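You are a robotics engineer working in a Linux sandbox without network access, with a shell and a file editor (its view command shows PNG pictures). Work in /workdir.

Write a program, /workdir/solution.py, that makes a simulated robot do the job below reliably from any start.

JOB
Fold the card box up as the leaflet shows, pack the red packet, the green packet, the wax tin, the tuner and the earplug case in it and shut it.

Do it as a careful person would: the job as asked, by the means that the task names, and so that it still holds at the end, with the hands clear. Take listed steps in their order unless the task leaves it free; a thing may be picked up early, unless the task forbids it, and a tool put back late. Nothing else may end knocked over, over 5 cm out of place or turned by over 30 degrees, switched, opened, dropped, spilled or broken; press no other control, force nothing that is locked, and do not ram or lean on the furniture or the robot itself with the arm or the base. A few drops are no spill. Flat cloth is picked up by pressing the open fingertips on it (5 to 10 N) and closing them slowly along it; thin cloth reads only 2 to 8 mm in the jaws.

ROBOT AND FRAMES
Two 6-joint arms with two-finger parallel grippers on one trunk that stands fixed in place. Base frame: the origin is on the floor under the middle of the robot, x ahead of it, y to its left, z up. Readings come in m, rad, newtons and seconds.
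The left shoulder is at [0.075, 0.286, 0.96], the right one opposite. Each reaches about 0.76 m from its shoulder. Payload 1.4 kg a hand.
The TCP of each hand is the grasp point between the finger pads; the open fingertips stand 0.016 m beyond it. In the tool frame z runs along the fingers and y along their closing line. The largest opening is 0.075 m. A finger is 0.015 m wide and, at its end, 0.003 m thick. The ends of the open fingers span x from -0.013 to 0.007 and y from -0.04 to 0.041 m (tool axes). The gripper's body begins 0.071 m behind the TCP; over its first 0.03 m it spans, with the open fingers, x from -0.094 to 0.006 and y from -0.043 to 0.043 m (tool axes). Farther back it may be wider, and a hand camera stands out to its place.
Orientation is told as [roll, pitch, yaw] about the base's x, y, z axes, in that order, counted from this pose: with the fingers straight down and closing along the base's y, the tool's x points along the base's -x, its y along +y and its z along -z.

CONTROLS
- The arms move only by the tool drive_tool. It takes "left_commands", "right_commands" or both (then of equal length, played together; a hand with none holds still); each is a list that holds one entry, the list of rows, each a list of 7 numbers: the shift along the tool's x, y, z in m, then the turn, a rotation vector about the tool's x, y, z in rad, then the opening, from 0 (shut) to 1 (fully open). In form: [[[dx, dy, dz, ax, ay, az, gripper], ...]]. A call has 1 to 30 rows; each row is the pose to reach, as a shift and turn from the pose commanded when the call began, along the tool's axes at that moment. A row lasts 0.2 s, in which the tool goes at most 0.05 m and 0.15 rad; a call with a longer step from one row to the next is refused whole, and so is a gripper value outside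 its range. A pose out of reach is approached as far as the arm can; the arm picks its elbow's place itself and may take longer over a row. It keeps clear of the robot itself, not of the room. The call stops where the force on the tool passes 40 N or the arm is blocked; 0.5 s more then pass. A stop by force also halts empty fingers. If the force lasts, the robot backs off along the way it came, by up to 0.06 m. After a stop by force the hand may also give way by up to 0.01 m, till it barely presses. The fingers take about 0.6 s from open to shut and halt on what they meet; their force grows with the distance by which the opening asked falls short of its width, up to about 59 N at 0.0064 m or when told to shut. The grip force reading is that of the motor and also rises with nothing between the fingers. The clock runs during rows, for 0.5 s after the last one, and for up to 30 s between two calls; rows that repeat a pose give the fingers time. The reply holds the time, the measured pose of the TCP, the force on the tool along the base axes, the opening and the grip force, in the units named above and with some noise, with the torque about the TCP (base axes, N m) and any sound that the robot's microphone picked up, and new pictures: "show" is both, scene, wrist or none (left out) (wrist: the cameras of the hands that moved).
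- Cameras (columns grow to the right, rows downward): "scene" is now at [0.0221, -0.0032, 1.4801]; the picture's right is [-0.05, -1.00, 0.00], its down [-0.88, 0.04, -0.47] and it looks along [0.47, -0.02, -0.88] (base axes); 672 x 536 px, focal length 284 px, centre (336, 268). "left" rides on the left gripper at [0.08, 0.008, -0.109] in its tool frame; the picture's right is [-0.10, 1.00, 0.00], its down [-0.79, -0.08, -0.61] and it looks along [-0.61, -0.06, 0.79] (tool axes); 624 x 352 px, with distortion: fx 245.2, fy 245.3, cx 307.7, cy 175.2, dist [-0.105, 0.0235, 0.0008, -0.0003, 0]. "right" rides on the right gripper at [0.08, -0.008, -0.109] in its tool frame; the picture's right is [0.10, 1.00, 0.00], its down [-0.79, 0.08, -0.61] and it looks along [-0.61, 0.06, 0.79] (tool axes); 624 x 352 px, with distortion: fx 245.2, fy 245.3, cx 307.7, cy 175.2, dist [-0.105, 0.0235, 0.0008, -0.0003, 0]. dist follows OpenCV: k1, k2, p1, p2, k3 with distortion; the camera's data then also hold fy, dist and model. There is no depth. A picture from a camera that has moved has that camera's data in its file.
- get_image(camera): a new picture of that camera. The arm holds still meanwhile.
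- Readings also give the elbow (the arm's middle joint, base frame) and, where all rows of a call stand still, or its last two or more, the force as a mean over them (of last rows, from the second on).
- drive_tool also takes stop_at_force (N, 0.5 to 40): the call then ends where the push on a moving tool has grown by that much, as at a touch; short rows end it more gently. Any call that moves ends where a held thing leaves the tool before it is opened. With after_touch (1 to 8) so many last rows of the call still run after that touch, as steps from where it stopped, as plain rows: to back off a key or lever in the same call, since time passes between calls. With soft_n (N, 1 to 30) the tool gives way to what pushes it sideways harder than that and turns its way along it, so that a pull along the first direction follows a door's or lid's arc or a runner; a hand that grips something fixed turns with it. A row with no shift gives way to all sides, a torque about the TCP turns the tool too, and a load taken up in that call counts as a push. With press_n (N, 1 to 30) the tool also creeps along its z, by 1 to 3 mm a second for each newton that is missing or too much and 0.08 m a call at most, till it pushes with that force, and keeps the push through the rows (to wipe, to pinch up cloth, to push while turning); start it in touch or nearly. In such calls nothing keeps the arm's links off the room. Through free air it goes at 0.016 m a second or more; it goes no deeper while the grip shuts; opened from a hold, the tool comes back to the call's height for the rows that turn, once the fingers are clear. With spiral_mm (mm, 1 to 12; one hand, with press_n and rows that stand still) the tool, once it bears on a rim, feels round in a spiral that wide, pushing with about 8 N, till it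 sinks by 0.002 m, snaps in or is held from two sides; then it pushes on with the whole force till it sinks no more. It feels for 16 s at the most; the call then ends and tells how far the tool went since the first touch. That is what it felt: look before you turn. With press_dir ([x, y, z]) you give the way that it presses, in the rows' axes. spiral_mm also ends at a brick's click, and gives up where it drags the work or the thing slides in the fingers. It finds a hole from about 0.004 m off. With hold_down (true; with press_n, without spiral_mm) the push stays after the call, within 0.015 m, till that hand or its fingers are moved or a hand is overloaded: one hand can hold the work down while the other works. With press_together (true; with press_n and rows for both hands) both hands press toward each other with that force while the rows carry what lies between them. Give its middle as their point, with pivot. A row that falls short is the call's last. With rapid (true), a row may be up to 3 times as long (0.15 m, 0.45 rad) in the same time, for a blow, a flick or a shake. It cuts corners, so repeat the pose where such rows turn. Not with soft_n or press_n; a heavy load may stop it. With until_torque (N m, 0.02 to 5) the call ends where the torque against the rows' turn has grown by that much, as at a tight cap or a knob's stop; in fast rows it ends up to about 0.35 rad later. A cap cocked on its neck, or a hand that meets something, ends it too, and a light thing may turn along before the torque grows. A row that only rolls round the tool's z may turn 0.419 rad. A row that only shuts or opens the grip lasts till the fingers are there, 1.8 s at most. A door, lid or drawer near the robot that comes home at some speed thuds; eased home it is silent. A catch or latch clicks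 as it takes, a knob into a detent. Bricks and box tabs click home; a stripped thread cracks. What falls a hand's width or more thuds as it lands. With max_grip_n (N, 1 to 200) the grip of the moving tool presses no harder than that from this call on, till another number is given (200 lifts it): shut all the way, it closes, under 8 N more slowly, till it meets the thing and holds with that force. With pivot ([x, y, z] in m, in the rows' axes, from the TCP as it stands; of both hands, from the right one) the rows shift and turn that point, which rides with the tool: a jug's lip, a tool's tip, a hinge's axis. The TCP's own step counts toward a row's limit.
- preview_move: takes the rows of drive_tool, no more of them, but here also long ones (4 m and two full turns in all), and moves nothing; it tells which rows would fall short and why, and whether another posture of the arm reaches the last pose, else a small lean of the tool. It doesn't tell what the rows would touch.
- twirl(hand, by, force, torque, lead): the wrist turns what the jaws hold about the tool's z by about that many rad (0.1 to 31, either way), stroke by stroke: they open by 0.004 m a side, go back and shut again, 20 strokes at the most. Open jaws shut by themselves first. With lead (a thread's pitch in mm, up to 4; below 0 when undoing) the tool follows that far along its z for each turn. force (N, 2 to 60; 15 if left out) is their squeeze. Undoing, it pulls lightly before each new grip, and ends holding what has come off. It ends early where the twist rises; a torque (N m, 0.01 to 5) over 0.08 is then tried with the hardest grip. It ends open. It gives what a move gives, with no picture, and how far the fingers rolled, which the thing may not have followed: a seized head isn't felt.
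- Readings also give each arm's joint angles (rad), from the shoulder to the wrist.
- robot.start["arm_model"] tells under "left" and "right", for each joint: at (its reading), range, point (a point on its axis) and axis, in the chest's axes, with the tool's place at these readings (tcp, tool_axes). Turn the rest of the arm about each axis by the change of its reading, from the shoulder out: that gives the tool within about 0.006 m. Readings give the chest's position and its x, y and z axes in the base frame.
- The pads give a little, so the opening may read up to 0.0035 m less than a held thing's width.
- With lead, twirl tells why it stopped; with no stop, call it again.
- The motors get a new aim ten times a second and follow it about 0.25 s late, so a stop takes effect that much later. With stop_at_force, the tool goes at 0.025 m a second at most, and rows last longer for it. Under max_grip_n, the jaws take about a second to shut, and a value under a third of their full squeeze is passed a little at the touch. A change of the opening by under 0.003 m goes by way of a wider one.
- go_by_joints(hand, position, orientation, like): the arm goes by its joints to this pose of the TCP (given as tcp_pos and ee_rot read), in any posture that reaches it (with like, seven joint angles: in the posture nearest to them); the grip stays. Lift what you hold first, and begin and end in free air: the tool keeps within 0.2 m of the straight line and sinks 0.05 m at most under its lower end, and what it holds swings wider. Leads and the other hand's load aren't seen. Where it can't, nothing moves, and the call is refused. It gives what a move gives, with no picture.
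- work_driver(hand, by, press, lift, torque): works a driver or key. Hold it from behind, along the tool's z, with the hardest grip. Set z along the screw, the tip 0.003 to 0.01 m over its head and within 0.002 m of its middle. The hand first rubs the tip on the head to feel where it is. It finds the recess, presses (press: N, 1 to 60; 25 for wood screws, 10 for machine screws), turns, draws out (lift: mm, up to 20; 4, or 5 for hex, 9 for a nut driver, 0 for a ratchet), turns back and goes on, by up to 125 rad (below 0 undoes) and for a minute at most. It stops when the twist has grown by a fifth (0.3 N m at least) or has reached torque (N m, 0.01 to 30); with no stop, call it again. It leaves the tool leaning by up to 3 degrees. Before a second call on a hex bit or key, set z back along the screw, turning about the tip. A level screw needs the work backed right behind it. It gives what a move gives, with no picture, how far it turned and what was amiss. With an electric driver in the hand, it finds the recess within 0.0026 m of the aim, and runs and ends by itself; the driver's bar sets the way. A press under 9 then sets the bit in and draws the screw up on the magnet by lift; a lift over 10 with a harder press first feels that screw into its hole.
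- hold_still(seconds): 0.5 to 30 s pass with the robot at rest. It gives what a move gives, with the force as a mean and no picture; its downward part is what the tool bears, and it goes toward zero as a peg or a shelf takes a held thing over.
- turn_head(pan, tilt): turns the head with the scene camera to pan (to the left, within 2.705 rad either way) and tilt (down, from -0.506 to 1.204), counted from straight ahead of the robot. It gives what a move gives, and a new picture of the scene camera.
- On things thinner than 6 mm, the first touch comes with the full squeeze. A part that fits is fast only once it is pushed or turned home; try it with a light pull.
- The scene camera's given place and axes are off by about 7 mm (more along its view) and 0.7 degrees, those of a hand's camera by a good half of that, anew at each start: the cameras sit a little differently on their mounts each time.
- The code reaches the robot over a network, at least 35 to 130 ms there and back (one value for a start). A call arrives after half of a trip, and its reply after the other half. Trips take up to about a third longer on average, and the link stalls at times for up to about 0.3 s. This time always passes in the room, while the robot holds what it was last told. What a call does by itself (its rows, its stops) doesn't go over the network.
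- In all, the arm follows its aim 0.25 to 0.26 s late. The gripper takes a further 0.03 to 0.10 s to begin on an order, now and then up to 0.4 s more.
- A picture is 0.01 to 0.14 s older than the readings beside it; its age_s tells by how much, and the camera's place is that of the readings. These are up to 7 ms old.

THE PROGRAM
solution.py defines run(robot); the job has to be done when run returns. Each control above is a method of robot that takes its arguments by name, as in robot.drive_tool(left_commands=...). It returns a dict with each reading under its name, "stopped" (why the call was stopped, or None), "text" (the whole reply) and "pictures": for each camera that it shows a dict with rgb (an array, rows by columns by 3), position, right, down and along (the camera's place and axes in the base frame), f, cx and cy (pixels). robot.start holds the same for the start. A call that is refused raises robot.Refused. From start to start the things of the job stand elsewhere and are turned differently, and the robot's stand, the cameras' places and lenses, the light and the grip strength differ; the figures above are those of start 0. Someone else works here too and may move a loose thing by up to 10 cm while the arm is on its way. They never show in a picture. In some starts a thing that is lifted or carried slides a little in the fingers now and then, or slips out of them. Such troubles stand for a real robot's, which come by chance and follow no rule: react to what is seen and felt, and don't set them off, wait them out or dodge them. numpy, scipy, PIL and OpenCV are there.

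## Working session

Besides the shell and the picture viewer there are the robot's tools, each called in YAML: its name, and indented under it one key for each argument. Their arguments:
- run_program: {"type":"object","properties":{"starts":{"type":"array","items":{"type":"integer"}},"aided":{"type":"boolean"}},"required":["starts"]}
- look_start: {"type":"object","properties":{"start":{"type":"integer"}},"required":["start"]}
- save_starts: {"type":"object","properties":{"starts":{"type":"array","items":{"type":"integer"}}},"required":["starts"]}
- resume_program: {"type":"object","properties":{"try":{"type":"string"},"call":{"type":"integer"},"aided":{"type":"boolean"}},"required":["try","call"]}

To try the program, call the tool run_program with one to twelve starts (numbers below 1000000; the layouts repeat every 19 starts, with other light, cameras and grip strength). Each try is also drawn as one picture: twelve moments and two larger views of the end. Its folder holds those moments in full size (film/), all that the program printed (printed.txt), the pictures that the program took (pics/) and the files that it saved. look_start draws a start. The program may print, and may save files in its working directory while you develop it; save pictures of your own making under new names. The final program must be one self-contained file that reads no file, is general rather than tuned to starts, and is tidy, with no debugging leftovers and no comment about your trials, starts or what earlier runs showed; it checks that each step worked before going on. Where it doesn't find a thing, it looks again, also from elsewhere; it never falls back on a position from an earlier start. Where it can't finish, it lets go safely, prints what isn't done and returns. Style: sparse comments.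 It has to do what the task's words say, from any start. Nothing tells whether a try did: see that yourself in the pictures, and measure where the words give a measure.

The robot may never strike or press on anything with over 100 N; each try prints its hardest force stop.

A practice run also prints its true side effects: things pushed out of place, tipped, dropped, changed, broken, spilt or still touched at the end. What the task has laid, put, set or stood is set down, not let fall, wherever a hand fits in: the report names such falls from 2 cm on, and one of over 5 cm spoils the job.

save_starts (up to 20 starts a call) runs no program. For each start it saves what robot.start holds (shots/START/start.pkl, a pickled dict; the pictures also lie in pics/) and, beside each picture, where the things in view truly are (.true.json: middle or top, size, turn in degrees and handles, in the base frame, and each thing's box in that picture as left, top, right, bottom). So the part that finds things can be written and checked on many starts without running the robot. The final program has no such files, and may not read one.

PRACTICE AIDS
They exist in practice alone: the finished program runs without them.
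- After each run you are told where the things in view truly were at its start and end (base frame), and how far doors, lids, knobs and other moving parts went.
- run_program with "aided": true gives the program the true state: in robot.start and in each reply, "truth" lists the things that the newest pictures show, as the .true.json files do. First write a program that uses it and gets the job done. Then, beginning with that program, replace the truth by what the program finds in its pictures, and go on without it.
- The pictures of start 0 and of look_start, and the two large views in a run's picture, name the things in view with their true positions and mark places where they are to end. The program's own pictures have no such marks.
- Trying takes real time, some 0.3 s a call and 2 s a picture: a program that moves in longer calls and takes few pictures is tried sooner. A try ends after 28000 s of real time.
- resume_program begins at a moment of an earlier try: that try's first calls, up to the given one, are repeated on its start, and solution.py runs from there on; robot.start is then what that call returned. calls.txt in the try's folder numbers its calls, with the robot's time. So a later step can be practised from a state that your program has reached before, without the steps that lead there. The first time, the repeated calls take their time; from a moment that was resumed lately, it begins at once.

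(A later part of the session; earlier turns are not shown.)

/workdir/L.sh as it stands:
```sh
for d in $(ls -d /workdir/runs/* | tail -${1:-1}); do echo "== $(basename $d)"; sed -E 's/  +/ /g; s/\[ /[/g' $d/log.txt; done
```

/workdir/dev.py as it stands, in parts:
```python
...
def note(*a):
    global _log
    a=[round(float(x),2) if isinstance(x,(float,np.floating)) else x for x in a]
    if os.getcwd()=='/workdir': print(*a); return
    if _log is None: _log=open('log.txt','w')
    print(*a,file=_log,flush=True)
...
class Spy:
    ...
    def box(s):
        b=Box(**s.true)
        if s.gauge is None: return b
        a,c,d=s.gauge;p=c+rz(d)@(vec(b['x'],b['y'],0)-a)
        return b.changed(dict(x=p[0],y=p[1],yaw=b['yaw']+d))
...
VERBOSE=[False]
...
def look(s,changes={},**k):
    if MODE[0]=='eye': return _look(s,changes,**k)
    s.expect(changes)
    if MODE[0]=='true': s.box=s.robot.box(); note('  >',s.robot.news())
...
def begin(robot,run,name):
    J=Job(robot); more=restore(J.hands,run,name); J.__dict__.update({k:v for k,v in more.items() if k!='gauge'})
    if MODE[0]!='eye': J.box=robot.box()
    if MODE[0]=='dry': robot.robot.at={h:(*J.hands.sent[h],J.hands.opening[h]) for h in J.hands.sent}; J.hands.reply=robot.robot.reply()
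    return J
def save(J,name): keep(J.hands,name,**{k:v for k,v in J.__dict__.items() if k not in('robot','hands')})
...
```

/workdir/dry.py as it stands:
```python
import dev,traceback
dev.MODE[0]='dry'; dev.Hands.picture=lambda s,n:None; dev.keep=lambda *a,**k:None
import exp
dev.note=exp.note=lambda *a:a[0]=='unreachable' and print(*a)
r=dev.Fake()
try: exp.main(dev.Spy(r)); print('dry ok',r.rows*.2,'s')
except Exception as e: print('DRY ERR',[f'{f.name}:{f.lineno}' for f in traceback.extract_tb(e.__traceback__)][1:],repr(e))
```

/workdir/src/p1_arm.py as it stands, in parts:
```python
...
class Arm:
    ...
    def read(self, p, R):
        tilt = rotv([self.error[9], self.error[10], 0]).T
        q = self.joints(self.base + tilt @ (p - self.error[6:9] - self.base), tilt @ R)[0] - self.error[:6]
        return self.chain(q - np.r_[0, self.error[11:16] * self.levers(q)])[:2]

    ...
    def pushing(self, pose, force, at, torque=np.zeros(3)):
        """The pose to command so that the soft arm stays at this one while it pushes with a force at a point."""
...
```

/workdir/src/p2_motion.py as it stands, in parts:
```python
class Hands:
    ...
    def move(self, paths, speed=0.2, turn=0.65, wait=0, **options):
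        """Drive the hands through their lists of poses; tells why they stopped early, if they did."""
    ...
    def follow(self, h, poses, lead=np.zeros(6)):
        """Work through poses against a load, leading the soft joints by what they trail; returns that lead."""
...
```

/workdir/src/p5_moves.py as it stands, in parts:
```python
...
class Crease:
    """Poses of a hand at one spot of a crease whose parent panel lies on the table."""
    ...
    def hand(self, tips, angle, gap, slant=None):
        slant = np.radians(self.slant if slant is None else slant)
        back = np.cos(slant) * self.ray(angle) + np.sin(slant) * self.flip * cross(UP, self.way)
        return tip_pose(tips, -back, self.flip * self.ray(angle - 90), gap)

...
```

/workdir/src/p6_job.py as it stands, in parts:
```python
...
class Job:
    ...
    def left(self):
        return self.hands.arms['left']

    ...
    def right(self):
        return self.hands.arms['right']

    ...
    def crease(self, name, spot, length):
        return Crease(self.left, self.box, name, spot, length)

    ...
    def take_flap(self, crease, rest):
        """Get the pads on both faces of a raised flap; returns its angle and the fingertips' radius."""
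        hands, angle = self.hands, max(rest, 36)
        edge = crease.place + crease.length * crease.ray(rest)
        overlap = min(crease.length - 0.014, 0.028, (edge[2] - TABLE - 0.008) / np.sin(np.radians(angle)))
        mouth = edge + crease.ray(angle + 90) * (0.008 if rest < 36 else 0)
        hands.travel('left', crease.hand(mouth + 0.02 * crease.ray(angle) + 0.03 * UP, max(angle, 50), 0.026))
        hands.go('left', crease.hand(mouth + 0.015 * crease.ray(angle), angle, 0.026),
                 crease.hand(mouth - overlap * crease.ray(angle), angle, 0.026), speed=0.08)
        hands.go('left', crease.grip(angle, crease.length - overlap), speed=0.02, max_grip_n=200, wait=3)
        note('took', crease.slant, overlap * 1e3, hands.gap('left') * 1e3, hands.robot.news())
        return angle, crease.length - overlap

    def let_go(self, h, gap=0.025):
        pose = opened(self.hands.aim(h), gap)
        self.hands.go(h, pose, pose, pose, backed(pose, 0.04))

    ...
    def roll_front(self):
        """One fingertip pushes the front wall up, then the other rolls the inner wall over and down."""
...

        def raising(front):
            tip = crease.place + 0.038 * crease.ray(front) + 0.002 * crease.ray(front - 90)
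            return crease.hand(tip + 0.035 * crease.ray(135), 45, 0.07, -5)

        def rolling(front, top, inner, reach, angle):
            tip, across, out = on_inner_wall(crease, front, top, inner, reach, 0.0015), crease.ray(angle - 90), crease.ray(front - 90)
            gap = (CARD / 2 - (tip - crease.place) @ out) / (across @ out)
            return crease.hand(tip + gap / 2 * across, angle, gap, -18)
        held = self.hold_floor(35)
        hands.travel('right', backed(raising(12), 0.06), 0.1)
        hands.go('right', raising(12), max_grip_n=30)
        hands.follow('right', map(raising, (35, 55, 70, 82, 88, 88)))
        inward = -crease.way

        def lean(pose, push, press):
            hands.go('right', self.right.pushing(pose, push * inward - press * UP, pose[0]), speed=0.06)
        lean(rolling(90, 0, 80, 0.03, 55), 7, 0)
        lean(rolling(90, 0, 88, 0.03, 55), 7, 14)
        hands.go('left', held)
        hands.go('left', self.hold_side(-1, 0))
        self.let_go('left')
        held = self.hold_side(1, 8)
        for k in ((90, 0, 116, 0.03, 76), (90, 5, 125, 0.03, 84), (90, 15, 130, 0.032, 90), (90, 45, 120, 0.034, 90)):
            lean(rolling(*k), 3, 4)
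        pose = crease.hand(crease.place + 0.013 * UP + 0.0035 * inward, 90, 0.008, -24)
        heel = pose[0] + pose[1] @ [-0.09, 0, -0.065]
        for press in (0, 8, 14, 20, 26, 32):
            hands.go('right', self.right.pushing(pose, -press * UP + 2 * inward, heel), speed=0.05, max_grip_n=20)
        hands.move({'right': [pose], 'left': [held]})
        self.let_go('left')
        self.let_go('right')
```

resume_program:
  try: "046_start6"
  call: 152
  aided: true

```text
start 6: the program ran to its end; ended at 474 s after 19 calls; force stops 0; side effects: kit box is still touched; kit box inner is still touched; picture: runs/054_start6/film.png
truly, at the start (base frame, m): card box middle [0.347, 0.179, 0.721], turned -74.0 degrees; red packet middle [0.553, -0.138, 0.734], turned -120.0 degrees; card box inside top [0.349, 0.179, 0.723], turned -74.0 degrees; green packet middle [0.509, -0.216, 0.734], turned -120.0 degrees; wax tin middle [0.494, -0.102, 0.734], turned -120.0 degrees; tuner middle [0.449, -0.18, 0.734], turned -120.0 degrees; earplug case middle [0.412, -0.108, 0.734], turned -120.0 degrees; card box right side middle [0.379, 0.069, 0.721], turned to 0.0 degrees (shut 90.0, open 0.0); card box back wall middle [0.438, 0.205, 0.721], turned to -0.0 degrees (shut 90.0, open 0.0); card box right back ear middle [0.469, 0.095, 0.721], turned to 0.0 degrees (shut 90.0, open 0.0); card box front wall middle [0.257, 0.152, 0.721], turned to -0.0 degrees (shut 90.0, open 0.0); card box right front ear middle [0.286, 0.042, 0.721], turned to -0.0 degrees (shut 90.0, open 0.0); card box wall top middle [0.232, 0.145, 0.721], turned to -0.0 degrees (shut 90.0, open 0.0); card box left side middle [0.316, 0.288, 0.721], turned to 0.0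 degrees (shut 90.0, open 0.0); card box inner wall middle [0.207, 0.138, 0.721], turned to 0.0 degrees (shut 90.0, open 0.0); card box lid middle [0.523, 0.229, 0.721], turned to 0.0 degrees (shut 90.0, open 0.0)
truly, at the end (base frame, m): card box middle [0.345, 0.171, 0.721], turned -19.0 degrees; red packet middle [0.553, -0.138, 0.734], turned -120.0 degrees; card box inside top [0.346, 0.173, 0.723], turned -19.0 degrees; green packet middle [0.509, -0.216, 0.734], turned -120.0 degrees; wax tin middle [0.494, -0.102, 0.734], turned -120.0 degrees; tuner middle [0.449, -0.18, 0.734], turned -120.0 degrees; earplug case middle [0.412, -0.108, 0.734], turned -120.0 degrees; card box right front ear middle [0.391, 0.075, 0.753], turned to 72.1 degrees (shut 90.0, open 0.0); card box back wall middle [0.375, 0.261, 0.721], turned to 0.1 degrees (shut 90.0, open 0.0); card box inner wall middle [0.308, 0.062, 0.751], turned to 96.6 degrees (shut 90.0, open 0.0); card box left side middle [0.253, 0.203, 0.743], turned to 75.1 degrees (shut 90.0, open 0.0); card box front wall middle [0.315, 0.082, 0.725], turned to 9.6 degrees (shut 90.0, open 0.0); card box wall top middle [0.307, 0.058, 0.73], turned to 1.9 degrees (shut 90.0, open 0.0); card box left back ear middle [0.283, 0.291, 0.743], turned to -0.8 degrees (shut 90.0, open 0.0); card box left front ear middle [0.255, 0.123, 0.75], turned to 77.4 degrees (shut 90.0, open 0.0); card box right side middle [0.44, 0.139, 0.743], turned to 68.2 degrees (shut 90.0, open 0.0)
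truly, parts that move: card box right side turns from 90 (shut) to 0 (open) degrees: 0 at the start, 0 to 75.7 on the way, 68.2 at the end; card box back wall turns from 90 (shut) to 0 (open) degrees: -0 at the start, -0.2 to 1.6 on the way, 0.1 at the end; card box right back ear turns from 90 (shut) to 0 (open) degrees: 0 at the start, -0.8 to 0 on the way, -0.8 at the end; card box front wall turns from 90 (shut) to 0 (open) degrees: -0 at the start, -0 to 65.5 on the way, 9.6 at the end; card box right front ear turns from 90 (shut) to 0 (open) degrees: -0 at the start, -0 to 78.3 on the way, 72.1 at the end; card box wall top turns from 90 (shut) to 0 (open) degrees: -0 at the start, -0 to 1.9 on the way, 1.9 at the end; card box left side turns from 90 (shut) to 0 (open) degrees: 0 at the start, 0 to 76.2 on the way, 75.1 at the end; card box inner wall turns from 90 (shut) to 0 (open) degrees: 0 at the start, 0 to 96.6 on the way, 96.6 at the end
```

```bash
cd /workdir; sh L.sh | cut -c1-200
```

```text
== 054_start6
 > x=340 y=155 yaw=-20 rs=66 front=22 rfe=72 ls=76 inner=83 lfe=77
KEEP R 4
9 r(47.4,-60.5,64.6) e(3,-37,-48) F(2,-7,-4) g70.1/2 front=66 rfe=78 inner=81 lfe=82
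10 r(47.5,-77.6,59.2) e(0,0,0) F(0,-0,-1) g69.6/0 x=344 y=170 rs=68 back=2 front=40 rfe=72 inner=78 lfe=78 z=4 tilt=3 stopped in row 1 (right hand): the arm was blocked; the commanded pose is now the 
11 l(-14.3,20.8,0.5) e(-4,-25,40) F(2,2,18) g0.0/36 back=0 front=47 z=-0 tilt=0
12 r(44.9,-85.8,58.9) e(1,6,7) F(-0,2,0) g69.6/0 front=41
13 r(45.0,-35.5,119.1) e(1,3,4) F(0,-1,0) g69.5/0 front=35 top=1 ls=75 inner=83
14 r(42.1,-26.9,123.5) e(0,5,12) F(-0,-4,1) g69.5/0 
15 r(41.8,-23.9,127.7) e(0,3,7) F(-1,-0,1) g69.5/0 
16 r(40.4,-18.8,133.8) e(-0,3,5) F(1,-1,-1) g69.5/0 
17 r(39.8,-14.1,142.0) e(-0,2,5) F(0,-1,2) g69.5/0 
18 r(38.0,-9.3,150.1) e(-1,2,4) F(0,-0,-2) g69.5/0 
19 r(42.0,-71.4,76.3) e(-2,20,23) F(-1,-1,5) g69.4/0 front=11 inner=96
```

```bash
cd /workdir
python3 - <<'E'
s=open('src/p6_job.py').read()
i=s.index("        def raising(front)"); j=s.index("        def rolling")
s=s[:i]+'''        def raising(front, push):
            tip = crease.place + 0.038 * crease.ray(front) + 0.002 * crease.ray(front - 90)
            return self.right.pushing(crease.hand(tip + 0.035 * crease.ray(130), 40, 0.07, -5), push * crease.ray(front + 95), tip)

'''+s[j:]
s=s.replace("raising(12)","raising(12, 0)").replace("hands.follow('right', map(raising, (35, 55, 70, 82, 88, 88)))","hands.go('right', *[raising(*k) for k in ((25, 2.5), (40, 5), (55, 6), (70, 7), (85, 8), (91, 9))], speed=0.06)")
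s=s.replace("lean(rolling(90, 0, 80, 0.03, 55), 7, 0)","lean(rolling(90, 0, 80, 0.03, 50), 8, 2)")
open('src/p6_job.py','w').write(s)
E
cat > exp.py <<'E'
from dev import *
def main(robot):
    J=begin(robot,'054_start6','R');H=J.hands;h='left'
    VERBOSE[0]=True
    J.roll_front(); save(J,'rolled')
E
python3 dry.py
```

```text
ROOM right -0.0 [304.9  88.6 741.9] ['roll_front:152', 'lean:150']
NEAR 0.03 17 17 ['roll_front:158', 'lean:150']
dry ok 35.0 s
```

resume_program:
  try: "054_start6"
  call: 156
  aided: true

```text
start 6: the program ran to its end; ended at 507 s after 32 calls; force stops 0; side effects: kit box front is still touched; kit box inner is still touched; picture: runs/055_start6/film.png
truly, at the start (base frame, m): card box middle [0.347, 0.179, 0.721], turned -74.0 degrees; red packet middle [0.553, -0.138, 0.734], turned -120.0 degrees; card box inside top [0.349, 0.179, 0.723], turned -74.0 degrees; green packet middle [0.509, -0.216, 0.734], turned -120.0 degrees; wax tin middle [0.494, -0.102, 0.734], turned -120.0 degrees; tuner middle [0.449, -0.18, 0.734], turned -120.0 degrees; earplug case middle [0.412, -0.108, 0.734], turned -120.0 degrees; card box right side middle [0.379, 0.069, 0.721], turned to 0.0 degrees (shut 90.0, open 0.0); card box back wall middle [0.438, 0.205, 0.721], turned to -0.0 degrees (shut 90.0, open 0.0); card box right back ear middle [0.469, 0.095, 0.721], turned to 0.0 degrees (shut 90.0, open 0.0); card box front wall middle [0.257, 0.152, 0.721], turned to -0.0 degrees (shut 90.0, open 0.0); card box right front ear middle [0.286, 0.042, 0.721], turned to -0.0 degrees (shut 90.0, open 0.0); card box wall top middle [0.232, 0.145, 0.721], turned to -0.0 degrees (shut 90.0, open 0.0); card box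 left side middle [0.316, 0.288, 0.721], turned to 0.0 degrees (shut 90.0, open 0.0); card box inner wall middle [0.207, 0.138, 0.721], turned to 0.0 degrees (shut 90.0, open 0.0); card box lid middle [0.523, 0.229, 0.721], turned to 0.0 degrees (shut 90.0, open 0.0)
truly, at the end (base frame, m): card box middle [0.333, 0.148, 0.734], turned -21.0 degrees; red packet middle [0.553, -0.138, 0.734], turned -120.0 degrees; card box inside top [0.333, 0.149, 0.735], turned -21.0 degrees; green packet middle [0.509, -0.216, 0.734], turned -120.0 degrees; wax tin middle [0.494, -0.102, 0.734], turned -120.0 degrees; tuner middle [0.449, -0.18, 0.734], turned -120.0 degrees; earplug case middle [0.412, -0.108, 0.734], turned -120.0 degrees; card box inner wall middle [0.313, 0.097, 0.771], turned to 112.2 degrees (shut 90.0, open 0.0); card box wall top middle [0.309, 0.085, 0.788], turned to 37.3 degrees (shut 90.0, open 0.0); card box right front ear middle [0.368, 0.063, 0.763], turned to 89.4 degrees (shut 90.0, open 0.0); card box front wall middle [0.307, 0.082, 0.763], turned to 87.9 degrees (shut 90.0, open 0.0); card box right back ear middle [0.453, 0.204, 0.749], turned to 0.1 degrees (shut 90.0, open 0.0); card box right side middle [0.419, 0.116, 0.757], turned to 88.1 degrees (shut 90.0, open 0.0); card box left front ear middle [0.249, 0.109, 0.763], turned to 89.4 degrees (shut 90.0, open 0.0); card box back wall middle [0.366, 0.236, 0.727], turned to 1.6 degrees (shut 90.0, open 0.0); card box right lid wing middle [0.496, 0.284, 0.724], turned to 0.2 degrees (shut 90.0, open 0.0)
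truly, parts that move: card box right side turns from 90 (shut) to 0 (open) degrees: 0 at the start, 0 to 92 on the way, 88.1 at the end; card box back wall turns from 90 (shut) to 0 (open) degrees: -0 at the start, -0.3 to 1.6 on the way, 1.6 at the end; card box right back ear turns from 90 (shut) to 0 (open) degrees: 0 at the start, -1.2 to 0.1 on the way, 0.1 at the end; card box front wall turns from 90 (shut) to 0 (open) degrees: -0 at the start, -0 to 94.9 on the way, 87.9 at the end; card box right front ear turns from 90 (shut) to 0 (open) degrees: -0 at the start, -0 to 108.3 on the way, 89.4 at the end; card box wall top turns from 90 (shut) to 0 (open) degrees: -0 at the start, -0.3 to 56 on the way, 37.3 at the end; card box left side turns from 90 (shut) to 0 (open) degrees: 0 at the start, 0 to 91.4 on the way, 84.7 at the end; card box inner wall turns from 90 (shut) to 0 (open) degrees: 0 at the start, 0 to 131.1 on the way, 112.2 at the end
```

```bash
cd /workdir; sh L.sh | cut -c1-200
```

```text
== 055_start6
1 l(-13.7,36.3,25.8) e(1,1,1) F(0,-0,0) g0.0/36 x=340 y=155 yaw=-20 rs=66 front=22 rfe=72 ls=76 inner=83 lfe=77
2 l(-15.1,38.0,0.8) e(-3,-24,40) F(0,-0,16) g0.0/36 
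3 r(42.0,-133.9,90.2) e(2,-1,1) F(1,-0,3) g69.6/0 
4 r(42.0,-132.6,74.7) e(2,-0,2) F(-0,-2,4) g69.6/0 
5 r(45.7,-88.9,38.3) e(1,-2,4) F(-0,-2,4) g69.6/0 
6 r(46.3,-47.8,72.1) e(11,-34,-40) F(-0,-7,-3) g70.0/2 rs=71 front=92 rfe=105 inner=74 lfe=97
7 r(43.8,-53.6,57.8) e(13,-26,-12) F(-1,-9,3) g42.0/1 rs=73 front=95 rfe=108 lfe=112
8 r(37.9,-54.8,45.1) e(22,26,49) F(-1,-9,17) g39.9/5 rs=75 top=5 ls=74 lfe=110
9 l(-17.4,33.7,6.3) e(-3,1,2) F(1,0,-3) g0.0/36 y=157 top=3 inner=76
10 l(-99.1,73.2,62.8) e(1,-0,2) F(0,-1,1) g29.7/0 rs=76 ls=76 inner=80
11 l(-95.6,57.5,25.2) e(-1,2,0) F(-0,1,2) g2.5/51 x=343 y=160 yaw=-18 rs=80 front=92 rfe=105 top=1 ls=80 inner=94 lbe=1 lfe=104
12 l(-92.0,56.1,25.6) e(0,0,0) F(0,1,-1) g2.5/51 rs=84 front=84 rfe=89 top=4 ls=91 inner=113 lfe=89 stopped in row 2 (right hand): the held thing left the tool; the commanded pose is now the
13 l(-91.5,56.8,25.6) e(-4,1,0) F(-2,0,1) g2.5/51 x=345
14 l(-91.8,57.0,25.4) e(1,3,-0) F(-3,-1,3) g2.5/51 
15 l(-92.6,68.2,60.7) e(-1,-3,-1) F(1,0,-2) g25.5/0 ls=85
16 l(99.2,67.5,62.6) e(-1,1,2) F(-6,-3,1) g30.5/0 
17 l(95.9,51.0,27.7) e(4,1,3) F(0,0,1) g2.2/51 yaw=-20 rbe=-1 z=4 tilt=2
18 l(90.8,53.1,24.9) e(20,-3,25) F(4,3,10) g2.0/51 rs=92 z=-0 tilt=0
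19 r(37.4,-60.0,34.0) e(3,0,5) F(0,-6,2) g32.7/4 y=162 front=87 top=5 inner=122
20 r(37.0,-60.4,31.7) e(2,-1,7) F(-0,-6,3) g25.2/1 rbe=0 front=90 top=6 inner=130
21 r(37.3,-61.4,32.2) e(0,0,0) F(-0,2,0) g23.1/5 rfe=90 top=12 stopped in row 1 (right hand): the held thing left the tool; the commanded pose is now the
22 r(37.2,-61.1,30.4) e(3,-1,13) F(-1,-8,5) g23.0/4 
23 r(38.5,-63.2,29.8) e(4,-0,21) F(-1,-2,7) g18.3/16 top=20
24 r(39.6,-65.0,30.9) e(-2,1,12) F(-2,-1,5) g16.6/16 top=25
25 r(39.0,-66.4,28.3) e(-3,17,35) F(-6,1,10) g14.4/18 top=32 inner=129
26 r(38.5,-68.0,25.5) e(-3,30,50) F(-5,-3,15) g12.1/16 top=42 inner=127
27 r(37.5,-68.9,23.1) e(-3,43,65) F(-4,-3,23) g10.9/16 top=46 inner=125
28 r(37.1,-70.4,20.7) e(-3,57,79) F(-6,-4,28) g9.8/15 top=50 inner=124
29 r(36.0,-74.4,13.7) e(-4,69,87) F(-5,-2,31) g9.8/12 top=55 inner=122
30 r(40.3,-68.5,26.9) e(-2,8,12) F(-3,5,2) g9.8/12 l(91.1,52.0,27.4) e(3,3,2) F(-0,-0,3) g2.0/51 top=56
31 l(84.6,64.6,55.8) e(-1,-2,-6) F(1,-0,-2) g25.3/0 
32 r(37.1,-59.3,45.0) e(3,-1,-6) F(-0,1,-2) g24.8/1 x=333 y=148 rs=88 back=2 front=88 top=37 inner=112 z=12 tilt=5
KEEP rolled 32
```

```bash
cd /workdir
python3 - <<'E'
s=open('src/p6_job.py').read()
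i=s.index("        pose = crease.hand(crease.place + 0.013")
s=s[:i]+"        return crease, held\n"
open('src/p6_job.py','w').write(s)
E
cat > exp.py <<'E'
from dev import *
def main(robot):
    J=begin(robot,'054_start6','R');H=J.hands;h='right';A=J.right
    C,held=J.roll_front(); J.held=held; J.place=C.place; save(J,'rolled')
    VERBOSE[0]=True
    P=lambda z,sl,g=.006,a=90:C.hand(C.place+z*UP-.0035*C.way,a,g,sl)
    H.go(h,A.pushing(P(.016,-18,.014),-8*UP,C.place),max_grip_n=40,wait=2)
    for sl,F,g in ((-24,8,.012),(-30,10,.012),(-33,16,.012),(-33,22,.012),(-33,28,.012),(-33,32,.012),(-33,32,.007)):
        pose=P(.02,sl,g); H.go(h,A.pushing(pose,-F*UP-2*C.way,pose[0]+pose[1]@[-.09,0,-.07]),speed=.05,wait=1)
        p,R=H.pose(h); note('  heel',(p+R@[-.094,0,-.071]-J.box.at(0,0,0))@rz(J.box['yaw'])*1e3)
    H.move({h:[pose],'left':[held]}); J.let_go('left'); J.let_go(h,.06); save(J,'end')
E
python3 dry.py
```

```text
ROOM right -0.0 [304.9  88.6 741.9] ['roll_front:152', 'lean:150']
NEAR 0.03 17 17 ['roll_front:158', 'lean:150']
ROOM right 0.003 [327.   89.3 730.5] []
ROOM right -0.0 [320.2  76.9 710.1] []
ROOM right -0.006 [330.9 100.  758.9] []
ROOM right -0.001 [309.6 107.8 791.8] ['let_go:53']
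dry ok 36.4 s
```

resume_program:
  try: "054_start6"
  call: 156
  aided: true

```text
start 6: the program ran to its end; ended at 497 s after 27 calls; force stops 0; side effects: kit box front is still touched; kit box inner is still touched; kit box right side is still touched; kit box right back ear is still touched; kit box roll is still touched; picture: runs/056_start6/film.png
truly, at the start (base frame, m): card box middle [0.347, 0.179, 0.721], turned -74.0 degrees; red packet middle [0.553, -0.138, 0.734], turned -120.0 degrees; card box inside top [0.349, 0.179, 0.723], turned -74.0 degrees; green packet middle [0.509, -0.216, 0.734], turned -120.0 degrees; wax tin middle [0.494, -0.102, 0.734], turned -120.0 degrees; tuner middle [0.449, -0.18, 0.734], turned -120.0 degrees; earplug case middle [0.412, -0.108, 0.734], turned -120.0 degrees; card box right side middle [0.379, 0.069, 0.721], turned to 0.0 degrees (shut 90.0, open 0.0); card box back wall middle [0.438, 0.205, 0.721], turned to -0.0 degrees (shut 90.0, open 0.0); card box right back ear middle [0.469, 0.095, 0.721], turned to 0.0 degrees (shut 90.0, open 0.0); card box front wall middle [0.257, 0.152, 0.721], turned to -0.0 degrees (shut 90.0, open 0.0); card box right front ear middle [0.286, 0.042, 0.721], turned to -0.0 degrees (shut 90.0, open 0.0); card box wall top middle [0.232, 0.145, 0.721], turned to -0.0 degrees (shut 90.0, open 0.0); card box left side middle [0.316, 0.288, 0.721], turned to 0.0 degrees (shut 90.0, open 0.0); card box inner wall middle [0.207, 0.138, 0.721], turned to 0.0 degrees (shut 90.0, open 0.0); card box lid middle [0.523, 0.229, 0.721], turned to 0.0 degrees (shut 90.0, open 0.0)
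truly, at the end (base frame, m): card box middle [0.341, 0.16, 0.722], turned -20.0 degrees; red packet middle [0.553, -0.138, 0.734], turned -120.0 degrees; card box inside top [0.341, 0.161, 0.723], turned -20.0 degrees; green packet middle [0.509, -0.216, 0.734], turned -120.0 degrees; wax tin middle [0.494, -0.102, 0.734], turned -120.0 degrees; tuner middle [0.449, -0.18, 0.734], turned -120.0 degrees; earplug case middle [0.412, -0.108, 0.734], turned -120.0 degrees; card box wall top middle [0.317, 0.096, 0.769], turned to 47.6 degrees (shut 90.0, open 0.0); card box inner wall middle [0.319, 0.101, 0.749], turned to 122.9 degrees (shut 90.0, open 0.0); card box front wall middle [0.316, 0.093, 0.744], turned to 90.5 degrees (shut 90.0, open 0.0); card box right back ear middle [0.459, 0.216, 0.744], turned to 0.0 degrees (shut 90.0, open 0.0); card box right front ear middle [0.376, 0.074, 0.743], turned to 90.0 degrees (shut 90.0, open 0.0); card box right side middle [0.426, 0.128, 0.744], turned to 91.4 degrees (shut 90.0, open 0.0); card box left front ear middle [0.258, 0.118, 0.745], turned to 90.0 degrees (shut 90.0, open 0.0); card box back wall middle [0.373, 0.248, 0.722], turned to 0.0 degrees (shut 90.0, open 0.0); card box right lid wing middle [0.503, 0.299, 0.722], turned to 0.1 degrees (shut 90.0, open 0.0)
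truly, parts that move: card box right side turns from 90 (shut) to 0 (open) degrees: 0 at the start, 0 to 91.4 on the way, 91.4 at the end; card box back wall turns from 90 (shut) to 0 (open) degrees: -0 at the start, -0.2 to 0.2 on the way, 0 at the end; card box right back ear turns from 90 (shut) to 0 (open) degrees: 0 at the start, -0.8 to 0.2 on the way, 0 at the end; card box front wall turns from 90 (shut) to 0 (open) degrees: -0 at the start, -0 to 95.2 on the way, 90.5 at the end; card box right front ear turns from 90 (shut) to 0 (open) degrees: -0 at the start, -0 to 109.6 on the way, 90 at the end; card box wall top turns from 90 (shut) to 0 (open) degrees: -0 at the start, -0.2 to 47.6 on the way, 47.6 at the end; card box left side turns from 90 (shut) to 0 (open) degrees: 0 at the start, 0 to 90.8 on the way, 90.8 at the end; card box inner wall turns from 90 (shut) to 0 (open) degrees: 0 at the start, 0 to 134.5 on the way, 122.9 at the end
```

```bash
cd /workdir; sh L.sh | cut -c1-170
```

```text
== 056_start6
20 r(37.1,-60.5,27.9) e(0,0,0) F(-1,-1,1) g25.8/2 x=340 y=160 yaw=-20 rs=91 front=90 rfe=90 top=10 ls=91 inner=134 lfe=90 stopped in row 1 (right hand): the held thing le
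KEEP rolled 22
23 r(37.2,-66.2,22.8) e(3,24,37) F(-3,-1,12) g14.9/11 top=33 inner=130
24 r(38.6,-68.0,24.1) e(-7,12,24) F(-4,-2,7) g13.0/12 top=40 inner=128
 heel [-83.9 -65. 63.7]
25 r(37.5,-68.4,23.5) e(-6,16,30) F(-1,-5,14) g12.9/10 top=42 inner=126
 heel [-86.4 -65.1 58.8]
26 r(34.5,-68.7,22.9) e(-7,29,49) F(-0,-4,23) g12.5/5 top=47 inner=123
 heel [-89.7 -64.9 57.1]
27 r(34.6,-68.7,22.8) e(0,0,0) F(-1,-4,23) g12.4/4 right hand out of reach, approached as far as the arm can: row 1 (row 1: the arm would mee
ERR ['main:9', 'go:81', 'move:51', 'drive:45', 'drive:77'] Trouble('a move fell short')
```

```bash
cd /workdir
cat > exp.py <<'E'
from dev import *
def main(robot):
    J=begin(robot,'056_start6','rolled');H=J.hands;h='right';A=J.right
    C=Crease(A,J.box,'front',(55,-71.5),.045);C.flip=1
    P=lambda z,sl,g=.006,a=90:C.hand(C.place+z*UP-.0035*C.way,a,g,sl)
    H.move({h:[P(.025,-18,.02)],'left':[J.held]});d=vec(.035,-.02,0)
    H.move({k:[(H.aim(k)[0]+d,*H.aim(k)[1:])] for k in H.arms},speed=.05); held=H.aim('left')
    J.look({'x':J.box['x']+.035,'y':J.box['y']-.02});C=Crease(A,J.box,'front',(58,-71.5),.045);C.flip=1
    H.go('left',J.left.pushing(held,-8*UP,held[0]))
    VERBOSE[0]=True
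    for sl,F,g,w in ((-30,10,.012,1),(-31,20,.007,1),(-31,25,.007,1),(-31,25,.007,25),(-31,29,.007,1),(-31,29,.007,25),(-31,32,.007,1),(-31,32,.007,25),(-31,32,.0,5)):
        pose=P(.018,sl,g); H.go(h,A.pushing(pose,-F*UP-2*C.way,pose[0]+pose[1]@[-.09,0,-.07]),speed=.05,wait=w,max_grip_n=15)
    H.move({h:[pose],'left':[held]}); J.let_go('left'); J.let_go(h,.06); save(J,'end')
E
python3 dry.py
```

```text
ROOM right 0.001 [362.2  48.3 695.6] []
ROOM right 0.003 [381.5  80.5 759. ] []
dry ok 26.200000000000003 s
```

resume_program:
  try: "056_start6"
  call: 178
  aided: true

```text
start 6: the program ran to its end; ended at 522 s after 15 calls; force stops 0; side effects: none; picture: runs/057_start6/film.png
truly, at the start (base frame, m): card box middle [0.347, 0.179, 0.721], turned -74.0 degrees; red packet middle [0.553, -0.138, 0.734], turned -120.0 degrees; card box inside top [0.349, 0.179, 0.723], turned -74.0 degrees; green packet middle [0.509, -0.216, 0.734], turned -120.0 degrees; wax tin middle [0.494, -0.102, 0.734], turned -120.0 degrees; tuner middle [0.449, -0.18, 0.734], turned -120.0 degrees; earplug case middle [0.412, -0.108, 0.734], turned -120.0 degrees; card box right side middle [0.379, 0.069, 0.721], turned to 0.0 degrees (shut 90.0, open 0.0); card box back wall middle [0.438, 0.205, 0.721], turned to -0.0 degrees (shut 90.0, open 0.0); card box right back ear middle [0.469, 0.095, 0.721], turned to 0.0 degrees (shut 90.0, open 0.0); card box front wall middle [0.257, 0.152, 0.721], turned to -0.0 degrees (shut 90.0, open 0.0); card box right front ear middle [0.286, 0.042, 0.721], turned to -0.0 degrees (shut 90.0, open 0.0); card box wall top middle [0.232, 0.145, 0.721], turned to -0.0 degrees (shut 90.0, open 0.0); card box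 left side middle [0.316, 0.288, 0.721], turned to 0.0 degrees (shut 90.0, open 0.0); card box inner wall middle [0.207, 0.138, 0.721], turned to 0.0 degrees (shut 90.0, open 0.0); card box lid middle [0.523, 0.229, 0.721], turned to 0.0 degrees (shut 90.0, open 0.0)
truly, at the end (base frame, m): card box middle [0.382, 0.143, 0.722], turned -17.0 degrees; red packet middle [0.553, -0.138, 0.734], turned -120.0 degrees; card box inside top [0.383, 0.144, 0.723], turned -17.0 degrees; green packet middle [0.509, -0.216, 0.734], turned -120.0 degrees; wax tin middle [0.494, -0.102, 0.734], turned -120.0 degrees; tuner middle [0.449, -0.18, 0.734], turned -120.0 degrees; earplug case middle [0.412, -0.108, 0.734], turned -120.0 degrees; card box inner wall middle [0.36, 0.069, 0.77], turned to 78.5 degrees (shut 90.0, open 0.0); card box wall top middle [0.354, 0.048, 0.761], turned to 33.8 degrees (shut 90.0, open 0.0); card box front wall middle [0.358, 0.061, 0.74], turned to 53.6 degrees (shut 90.0, open 0.0); card box right front ear middle [0.425, 0.055, 0.747], turned to 82.2 degrees (shut 90.0, open 0.0); card box right back ear middle [0.5, 0.205, 0.744], turned to -0.7 degrees (shut 90.0, open 0.0); card box right side middle [0.473, 0.116, 0.744], turned to 82.8 degrees (shut 90.0, open 0.0); card box left front ear middle [0.298, 0.093, 0.747], turned to 82.2 degrees (shut 90.0, open 0.0); card box back wall middle [0.409, 0.233, 0.722], turned to -0.1 degrees (shut 90.0, open 0.0); card box right lid wing middle [0.535, 0.291, 0.722], turned to 0.1 degrees (shut 90.0, open 0.0)
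truly, parts that move: card box right side turns from 90 (shut) to 0 (open) degrees: 0 at the start, 0 to 92 on the way, 82.8 at the end; card box back wall turns from 90 (shut) to 0 (open) degrees: -0 at the start, -0.2 to 0.3 on the way, -0.1 at the end; card box right back ear turns from 90 (shut) to 0 (open) degrees: 0 at the start, -0.8 to 0.2 on the way, -0.7 at the end; card box front wall turns from 90 (shut) to 0 (open) degrees: -0 at the start, -0 to 95.2 on the way, 53.6 at the end; card box right front ear turns from 90 (shut) to 0 (open) degrees: -0 at the start, -0 to 109.6 on the way, 82.2 at the end; card box wall top turns from 90 (shut) to 0 (open) degrees: -0 at the start, -0.2 to 61 on the way, 33.8 at the end; card box left side turns from 90 (shut) to 0 (open) degrees: 0 at the start, 0 to 90.8 on the way, 90.8 at the end; card box inner wall turns from 90 (shut) to 0 (open) degrees: 0 at the start, 0 to 134.5 on the way, 78.5 at the end
```

```bash
cd /workdir; sh L.sh | cut -c1-170
```

```text
== 057_start6
 > x=380 y=136 yaw=-19 rs=92 front=90 rfe=90 top=21 ls=91 inner=132 lfe=90
4 r(42.3,-66.0,22.6) e(-11,15,32) F(-3,-2,17) g16.8/9 top=31 inner=130
5 r(40.8,-67.8,19.3) e(-7,37,61) F(-3,-4,27) g14.3/8 top=38 inner=128
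6 r(40.2,-70.6,13.8) e(-5,48,70) F(-3,-5,31) g13.1/9 top=42 inner=127
7 r(39.3,-73.8,14.6) e(-4,45,71) F(-4,-3,30) g8.2/30 top=58 inner=121
8 r(38.4,-75.7,11.6) e(-3,54,79) F(-4,-2,34) g8.2/30 
9 r(40.6,-69.3,24.2) e(0,0,0) F(1,-0,4) g8.2/30 stopped in row 1 (right hand): the arm was blocked; the commanded pose is now the measured
10 r(40.2,-68.9,24.1) e(0,0,0) F(1,1,5) g8.2/30 top=59 inner=120 stopped in row 14 (right hand): the arm was blocked; the commanded pose is now the measure
11 r(40.4,-69.7,24.1) e(0,0,0) F(-1,0,5) g8.2/30 stopped in row 13 (right hand): the arm was blocked; the commanded pose is now the measure
12 r(40.7,-69.6,24.0) e(0,0,0) F(-1,1,4) g8.3/30 top=61 inner=118 stopped in row 14 (right hand): the arm was blocked; the commanded pose is now the measure
13 r(43.1,-70.9,23.7) e(-13,-1,5) F(-4,-3,11) g8.2/30 l(92.5,54.9,28.4) e(4,3,3) F(-1,1,2) g2.3/51 
14 l(87.7,62.8,59.3) e(-2,-3,-2) F(3,0,-2) g25.1/0 y=139 yaw=-17
15 r(34.0,-84.7,34.2) e(-1,-8,-19) F(0,2,-3) g59.6/0 x=382 y=143 rs=83 front=54 rfe=82 top=34 inner=78 lfe=82
KEEP end 15
```

```bash
cd /workdir
python3 - <<'E'
s=open('exp.py').read()
i=s.index("    for sl,F,g,w in"); j=s.index("        pose=P")
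s=s[:i]+"    for sl,F,g,w in ((-30,8,.006,10),(-31,20,.006,1),(-31,20,.012,5),(-31,23,.012,25),(-31,23,.012,25),(-31,23,.009,10),(-31,23,.0125,10),(-31,23,.006,10)):\n"+s[j:]
s=s.replace("max_grip_n=15","max_grip_n=200").replace("P(.018,sl,g)","P(.02,sl,g)")
open('exp.py','w').write(s)
E
```

```text
(no output)
```

resume_program:
  try: "056_start6"
  call: 178
  aided: true

```text
start 6: the program ran to its end; ended at 528 s after 14 calls; force stops 0; side effects: none; picture: runs/058_start6/film.png
truly, at the start (base frame, m): card box middle [0.347, 0.179, 0.721], turned -74.0 degrees; red packet middle [0.553, -0.138, 0.734], turned -120.0 degrees; card box inside top [0.349, 0.179, 0.723], turned -74.0 degrees; green packet middle [0.509, -0.216, 0.734], turned -120.0 degrees; wax tin middle [0.494, -0.102, 0.734], turned -120.0 degrees; tuner middle [0.449, -0.18, 0.734], turned -120.0 degrees; earplug case middle [0.412, -0.108, 0.734], turned -120.0 degrees; card box right side middle [0.379, 0.069, 0.721], turned to 0.0 degrees (shut 90.0, open 0.0); card box back wall middle [0.438, 0.205, 0.721], turned to -0.0 degrees (shut 90.0, open 0.0); card box right back ear middle [0.469, 0.095, 0.721], turned to 0.0 degrees (shut 90.0, open 0.0); card box front wall middle [0.257, 0.152, 0.721], turned to -0.0 degrees (shut 90.0, open 0.0); card box right front ear middle [0.286, 0.042, 0.721], turned to -0.0 degrees (shut 90.0, open 0.0); card box wall top middle [0.232, 0.145, 0.721], turned to -0.0 degrees (shut 90.0, open 0.0); card box left side middle [0.316, 0.288, 0.721], turned to 0.0 degrees (shut 90.0, open 0.0); card box inner wall middle [0.207, 0.138, 0.721], turned to 0.0 degrees (shut 90.0, open 0.0); card box lid middle [0.523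, 0.229, 0.721], turned to 0.0 degrees (shut 90.0, open 0.0)
truly, at the end (base frame, m): card box middle [0.383, 0.138, 0.722], turned -16.0 degrees; red packet middle [0.553, -0.138, 0.734], turned -120.0 degrees; card box inside top [0.384, 0.14, 0.723], turned -16.0 degrees; green packet middle [0.509, -0.216, 0.734], turned -120.0 degrees; wax tin middle [0.494, -0.102, 0.734], turned -120.0 degrees; tuner middle [0.449, -0.18, 0.734], turned -120.0 degrees; earplug case middle [0.412, -0.108, 0.734], turned -120.0 degrees; card box inner wall middle [0.363, 0.065, 0.769], turned to 72.2 degrees (shut 90.0, open 0.0); card box wall top middle [0.357, 0.044, 0.762], turned to 41.4 degrees (shut 90.0, open 0.0); card box front wall middle [0.36, 0.056, 0.74], turned to 54.2 degrees (shut 90.0, open 0.0); card box right front ear middle [0.427, 0.052, 0.747], turned to 83.2 degrees (shut 90.0, open 0.0); card box right back ear middle [0.499, 0.203, 0.744], turned to -0.9 degrees (shut 90.0, open 0.0); card box right side middle [0.474, 0.113, 0.744], turned to 84.0 degrees (shut 90.0, open 0.0); card box back wall middle [0.409, 0.229, 0.722], turned to -0.1 degrees (shut 90.0, open 0.0); card box right lid wing middle [0.533, 0.29, 0.722], turned to 0.1 degrees (shut 90.0, open 0.0); card box left side middle [0.293, 0.163, 0.744], turned to 84.0 degrees (shut 90.0, open 0.0)
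truly, parts that move: card box right side turns from 90 (shut) to 0 (open) degrees: 0 at the start, 0 to 92 on the way, 84 at the end; card box back wall turns from 90 (shut) to 0 (open) degrees: -0 at the start, -0.1 to 0.4 on the way, -0.1 at the end; card box right back ear turns from 90 (shut) to 0 (open) degrees: 0 at the start, -1 to 0.1 on the way, -0.9 at the end; card box front wall turns from 90 (shut) to 0 (open) degrees: -0 at the start, -0 to 90.7 on the way, 54.2 at the end; card box right front ear turns from 90 (shut) to 0 (open) degrees: -0 at the start, -0 to 83.2 on the way, 83.2 at the end; card box wall top turns from 90 (shut) to 0 (open) degrees: -0 at the start, -0 to 76 on the way, 41.4 at the end; card box left side turns from 90 (shut) to 0 (open) degrees: 0 at the start, 0 to 89.3 on the way, 84 at the end; card box inner wall turns from 90 (shut) to 0 (open) degrees: 0 at the start, 0 to 132.4 on the way, 72.2 at the end
```

```bash
cd /workdir; sh L.sh | cut -c1-170
```

```text
== 058_start6
 > x=379 y=136 yaw=-18 rs=92 front=90 rfe=90 top=23 ls=88 inner=132 lfe=90
4 r(42.4,-70.3,23.2) e(-10,6,25) F(-5,-2,12) g9.0/24 top=54 inner=124
5 r(40.8,-71.4,19.4) e(-5,34,59) F(-5,-2,28) g8.2/22 top=58 inner=121
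6 r(40.7,-69.8,19.4) e(-5,36,59) F(-4,-3,26) g12.1/2 top=60 inner=114
7 r(40.5,-70.2,18.6) e(-4,43,67) F(-4,-4,29) g12.0/2 top=69 inner=105
8 r(40.7,-70.0,18.5) e(-4,43,67) F(-4,-4,29) g12.1/2 
9 r(40.9,-69.8,18.3) e(-4,43,67) F(-4,-6,30) g12.0/24 top=71 inner=102
10 r(41.2,-69.2,18.9) e(-3,44,67) F(-4,-3,30) g14.0/8 front=89 top=76 inner=93
11 r(41.3,-69.0,19.0) e(-3,44,67) F(-4,-6,29) g12.2/38 front=91 top=70 inner=101
12 r(44.0,-70.3,25.8) e(-12,-1,5) F(-2,2,5) g9.0/22 l(91.6,55.6,28.3) e(4,4,3) F(-3,-0,2) g2.3/51 x=381 inner=110
13 l(85.6,61.0,54.8) e(-2,-3,-7) F(4,0,-2) g25.1/0 y=140 z=2
14 r(32.0,-74.3,50.0) e(0,-2,-6) F(1,2,-2) g59.8/0 x=383 y=138 yaw=-16 rs=84 front=54 top=41 ls=84 inner=72
KEEP end 14
```

```bash
cd /workdir
python3 - <<'E'
s=open('exp.py').read()
i=s.index("    for sl,F,g,w in"); j=s.index("        pose=P")
s=s[:i]+"    for sl,F,g,w in ((-30,6,.004,25),(-30,6,.008,5),(-31,15,.008,3),(-31,20,.008,5),(-31,23,.008,10),(-31,23,.008,25),(-31,23,.008,25)):\n"+s[j:]
open('exp.py','w').write(s)
E
```

```text
(no output)
```

resume_program:
  try: "056_start6"
  call: 178
  aided: true

```text
start 6: the program ran to its end; ended at 526 s after 13 calls; force stops 0; side effects: none; picture: runs/059_start6/film.png
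truly, at the start (base frame, m): card box middle [0.347, 0.179, 0.721], turned -74.0 degrees; red packet middle [0.553, -0.138, 0.734], turned -120.0 degrees; card box inside top [0.349, 0.179, 0.723], turned -74.0 degrees; green packet middle [0.509, -0.216, 0.734], turned -120.0 degrees; wax tin middle [0.494, -0.102, 0.734], turned -120.0 degrees; tuner middle [0.449, -0.18, 0.734], turned -120.0 degrees; earplug case middle [0.412, -0.108, 0.734], turned -120.0 degrees; card box right side middle [0.379, 0.069, 0.721], turned to 0.0 degrees (shut 90.0, open 0.0); card box back wall middle [0.438, 0.205, 0.721], turned to -0.0 degrees (shut 90.0, open 0.0); card box right back ear middle [0.469, 0.095, 0.721], turned to 0.0 degrees (shut 90.0, open 0.0); card box front wall middle [0.257, 0.152, 0.721], turned to -0.0 degrees (shut 90.0, open 0.0); card box right front ear middle [0.286, 0.042, 0.721], turned to -0.0 degrees (shut 90.0, open 0.0); card box wall top middle [0.232, 0.145, 0.721], turned to -0.0 degrees (shut 90.0, open 0.0); card box left side middle [0.316, 0.288, 0.721], turned to 0.0 degrees (shut 90.0, open 0.0); card box inner wall middle [0.207, 0.138, 0.721], turned to 0.0 degrees (shut 90.0, open 0.0); card box lid middle [0.523, 0.229, 0.721], turned to 0.0 degrees (shut 90.0, open 0.0)
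truly, at the end (base frame, m): card box middle [0.384, 0.139, 0.722], turned -16.0 degrees; red packet middle [0.553, -0.138, 0.734], turned -120.0 degrees; card box inside top [0.385, 0.141, 0.723], turned -16.0 degrees; green packet middle [0.509, -0.216, 0.734], turned -120.0 degrees; wax tin middle [0.494, -0.102, 0.734], turned -120.0 degrees; tuner middle [0.449, -0.18, 0.734], turned -120.0 degrees; earplug case middle [0.412, -0.108, 0.734], turned -120.0 degrees; card box inner wall middle [0.363, 0.066, 0.769], turned to 79.3 degrees (shut 90.0, open 0.0); card box wall top middle [0.357, 0.045, 0.762], turned to 34.9 degrees (shut 90.0, open 0.0); card box front wall middle [0.36, 0.058, 0.74], turned to 54.4 degrees (shut 90.0, open 0.0); card box right back ear middle [0.501, 0.202, 0.744], turned to -1.1 degrees (shut 90.0, open 0.0); card box right front ear middle [0.427, 0.052, 0.747], turned to 83.4 degrees (shut 90.0, open 0.0); card box right side middle [0.474, 0.113, 0.744], turned to 84.2 degrees (shut 90.0, open 0.0); card box back wall middle [0.411, 0.23, 0.722], turned to -0.0 degrees (shut 90.0, open 0.0); card box right lid wing middle [0.536, 0.288, 0.722], turned to 0.1 degrees (shut 90.0, open 0.0); card box left side middle [0.294, 0.166, 0.744], turned to 84.2 degrees (shut 90.0, open 0.0)
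truly, parts that move: card box right side turns from 90 (shut) to 0 (open) degrees: 0 at the start, 0 to 92 on the way, 84.2 at the end; card box back wall turns from 90 (shut) to 0 (open) degrees: -0 at the start, -0 to 0.4 on the way, -0 at the end; card box right back ear turns from 90 (shut) to 0 (open) degrees: 0 at the start, -1.1 to 0.1 on the way, -1.1 at the end; card box front wall turns from 90 (shut) to 0 (open) degrees: -0 at the start, -0 to 90.6 on the way, 54.4 at the end; card box right front ear turns from 90 (shut) to 0 (open) degrees: -0 at the start, -0 to 83.4 on the way, 83.4 at the end; card box wall top turns from 90 (shut) to 0 (open) degrees: -0 at the start, -0 to 63.4 on the way, 34.9 at the end; card box left side turns from 90 (shut) to 0 (open) degrees: 0 at the start, 0 to 89.2 on the way, 84.2 at the end; card box inner wall turns from 90 (shut) to 0 (open) degrees: 0 at the start, 0 to 132.4 on the way, 79.3 at the end
```

```bash
cd /workdir; sh L.sh | cut -c1-170
```

```text
== 059_start6
 > x=379 y=136 yaw=-18 rs=92 front=90 rfe=90 top=23 ls=88 inner=132 lfe=90
4 r(42.8,-70.5,23.9) e(-11,2,19) F(-5,-0,12) g8.3/30 top=57 inner=122
5 r(43.3,-70.0,24.3) e(-10,2,19) F(-5,-3,12) g9.5/12 top=56
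6 r(42.0,-70.8,21.4) e(-7,22,45) F(-4,-5,21) g8.9/10 top=58 inner=120
7 r(41.3,-71.1,20.0) e(-5,34,59) F(-4,-5,26) g8.8/10 top=60 inner=119
8 r(41.0,-71.3,19.0) e(-4,42,67) F(-5,-3,29) g8.9/11 
9 r(41.2,-71.1,19.0) e(-3,42,67) F(-4,-3,30) g8.9/10 top=62 inner=117
10 r(41.3,-70.9,19.0) e(-3,42,67) F(-4,-3,30) g8.9/11 
11 r(44.0,-69.8,25.3) e(-12,-1,4) F(-2,-4,7) g8.9/10 l(92.7,56.3,28.3) e(4,3,3) F(1,2,1) g2.3/51 
12 l(87.9,64.1,56.0) e(-1,-1,-6) F(-1,-1,-2) g25.2/0 x=381 y=139
13 r(31.6,-70.9,53.0) e(1,3,-3) F(1,3,-1) g59.8/0 x=384 yaw=-16 rs=84 front=54 top=35 ls=84 inner=79
KEEP end 13
```

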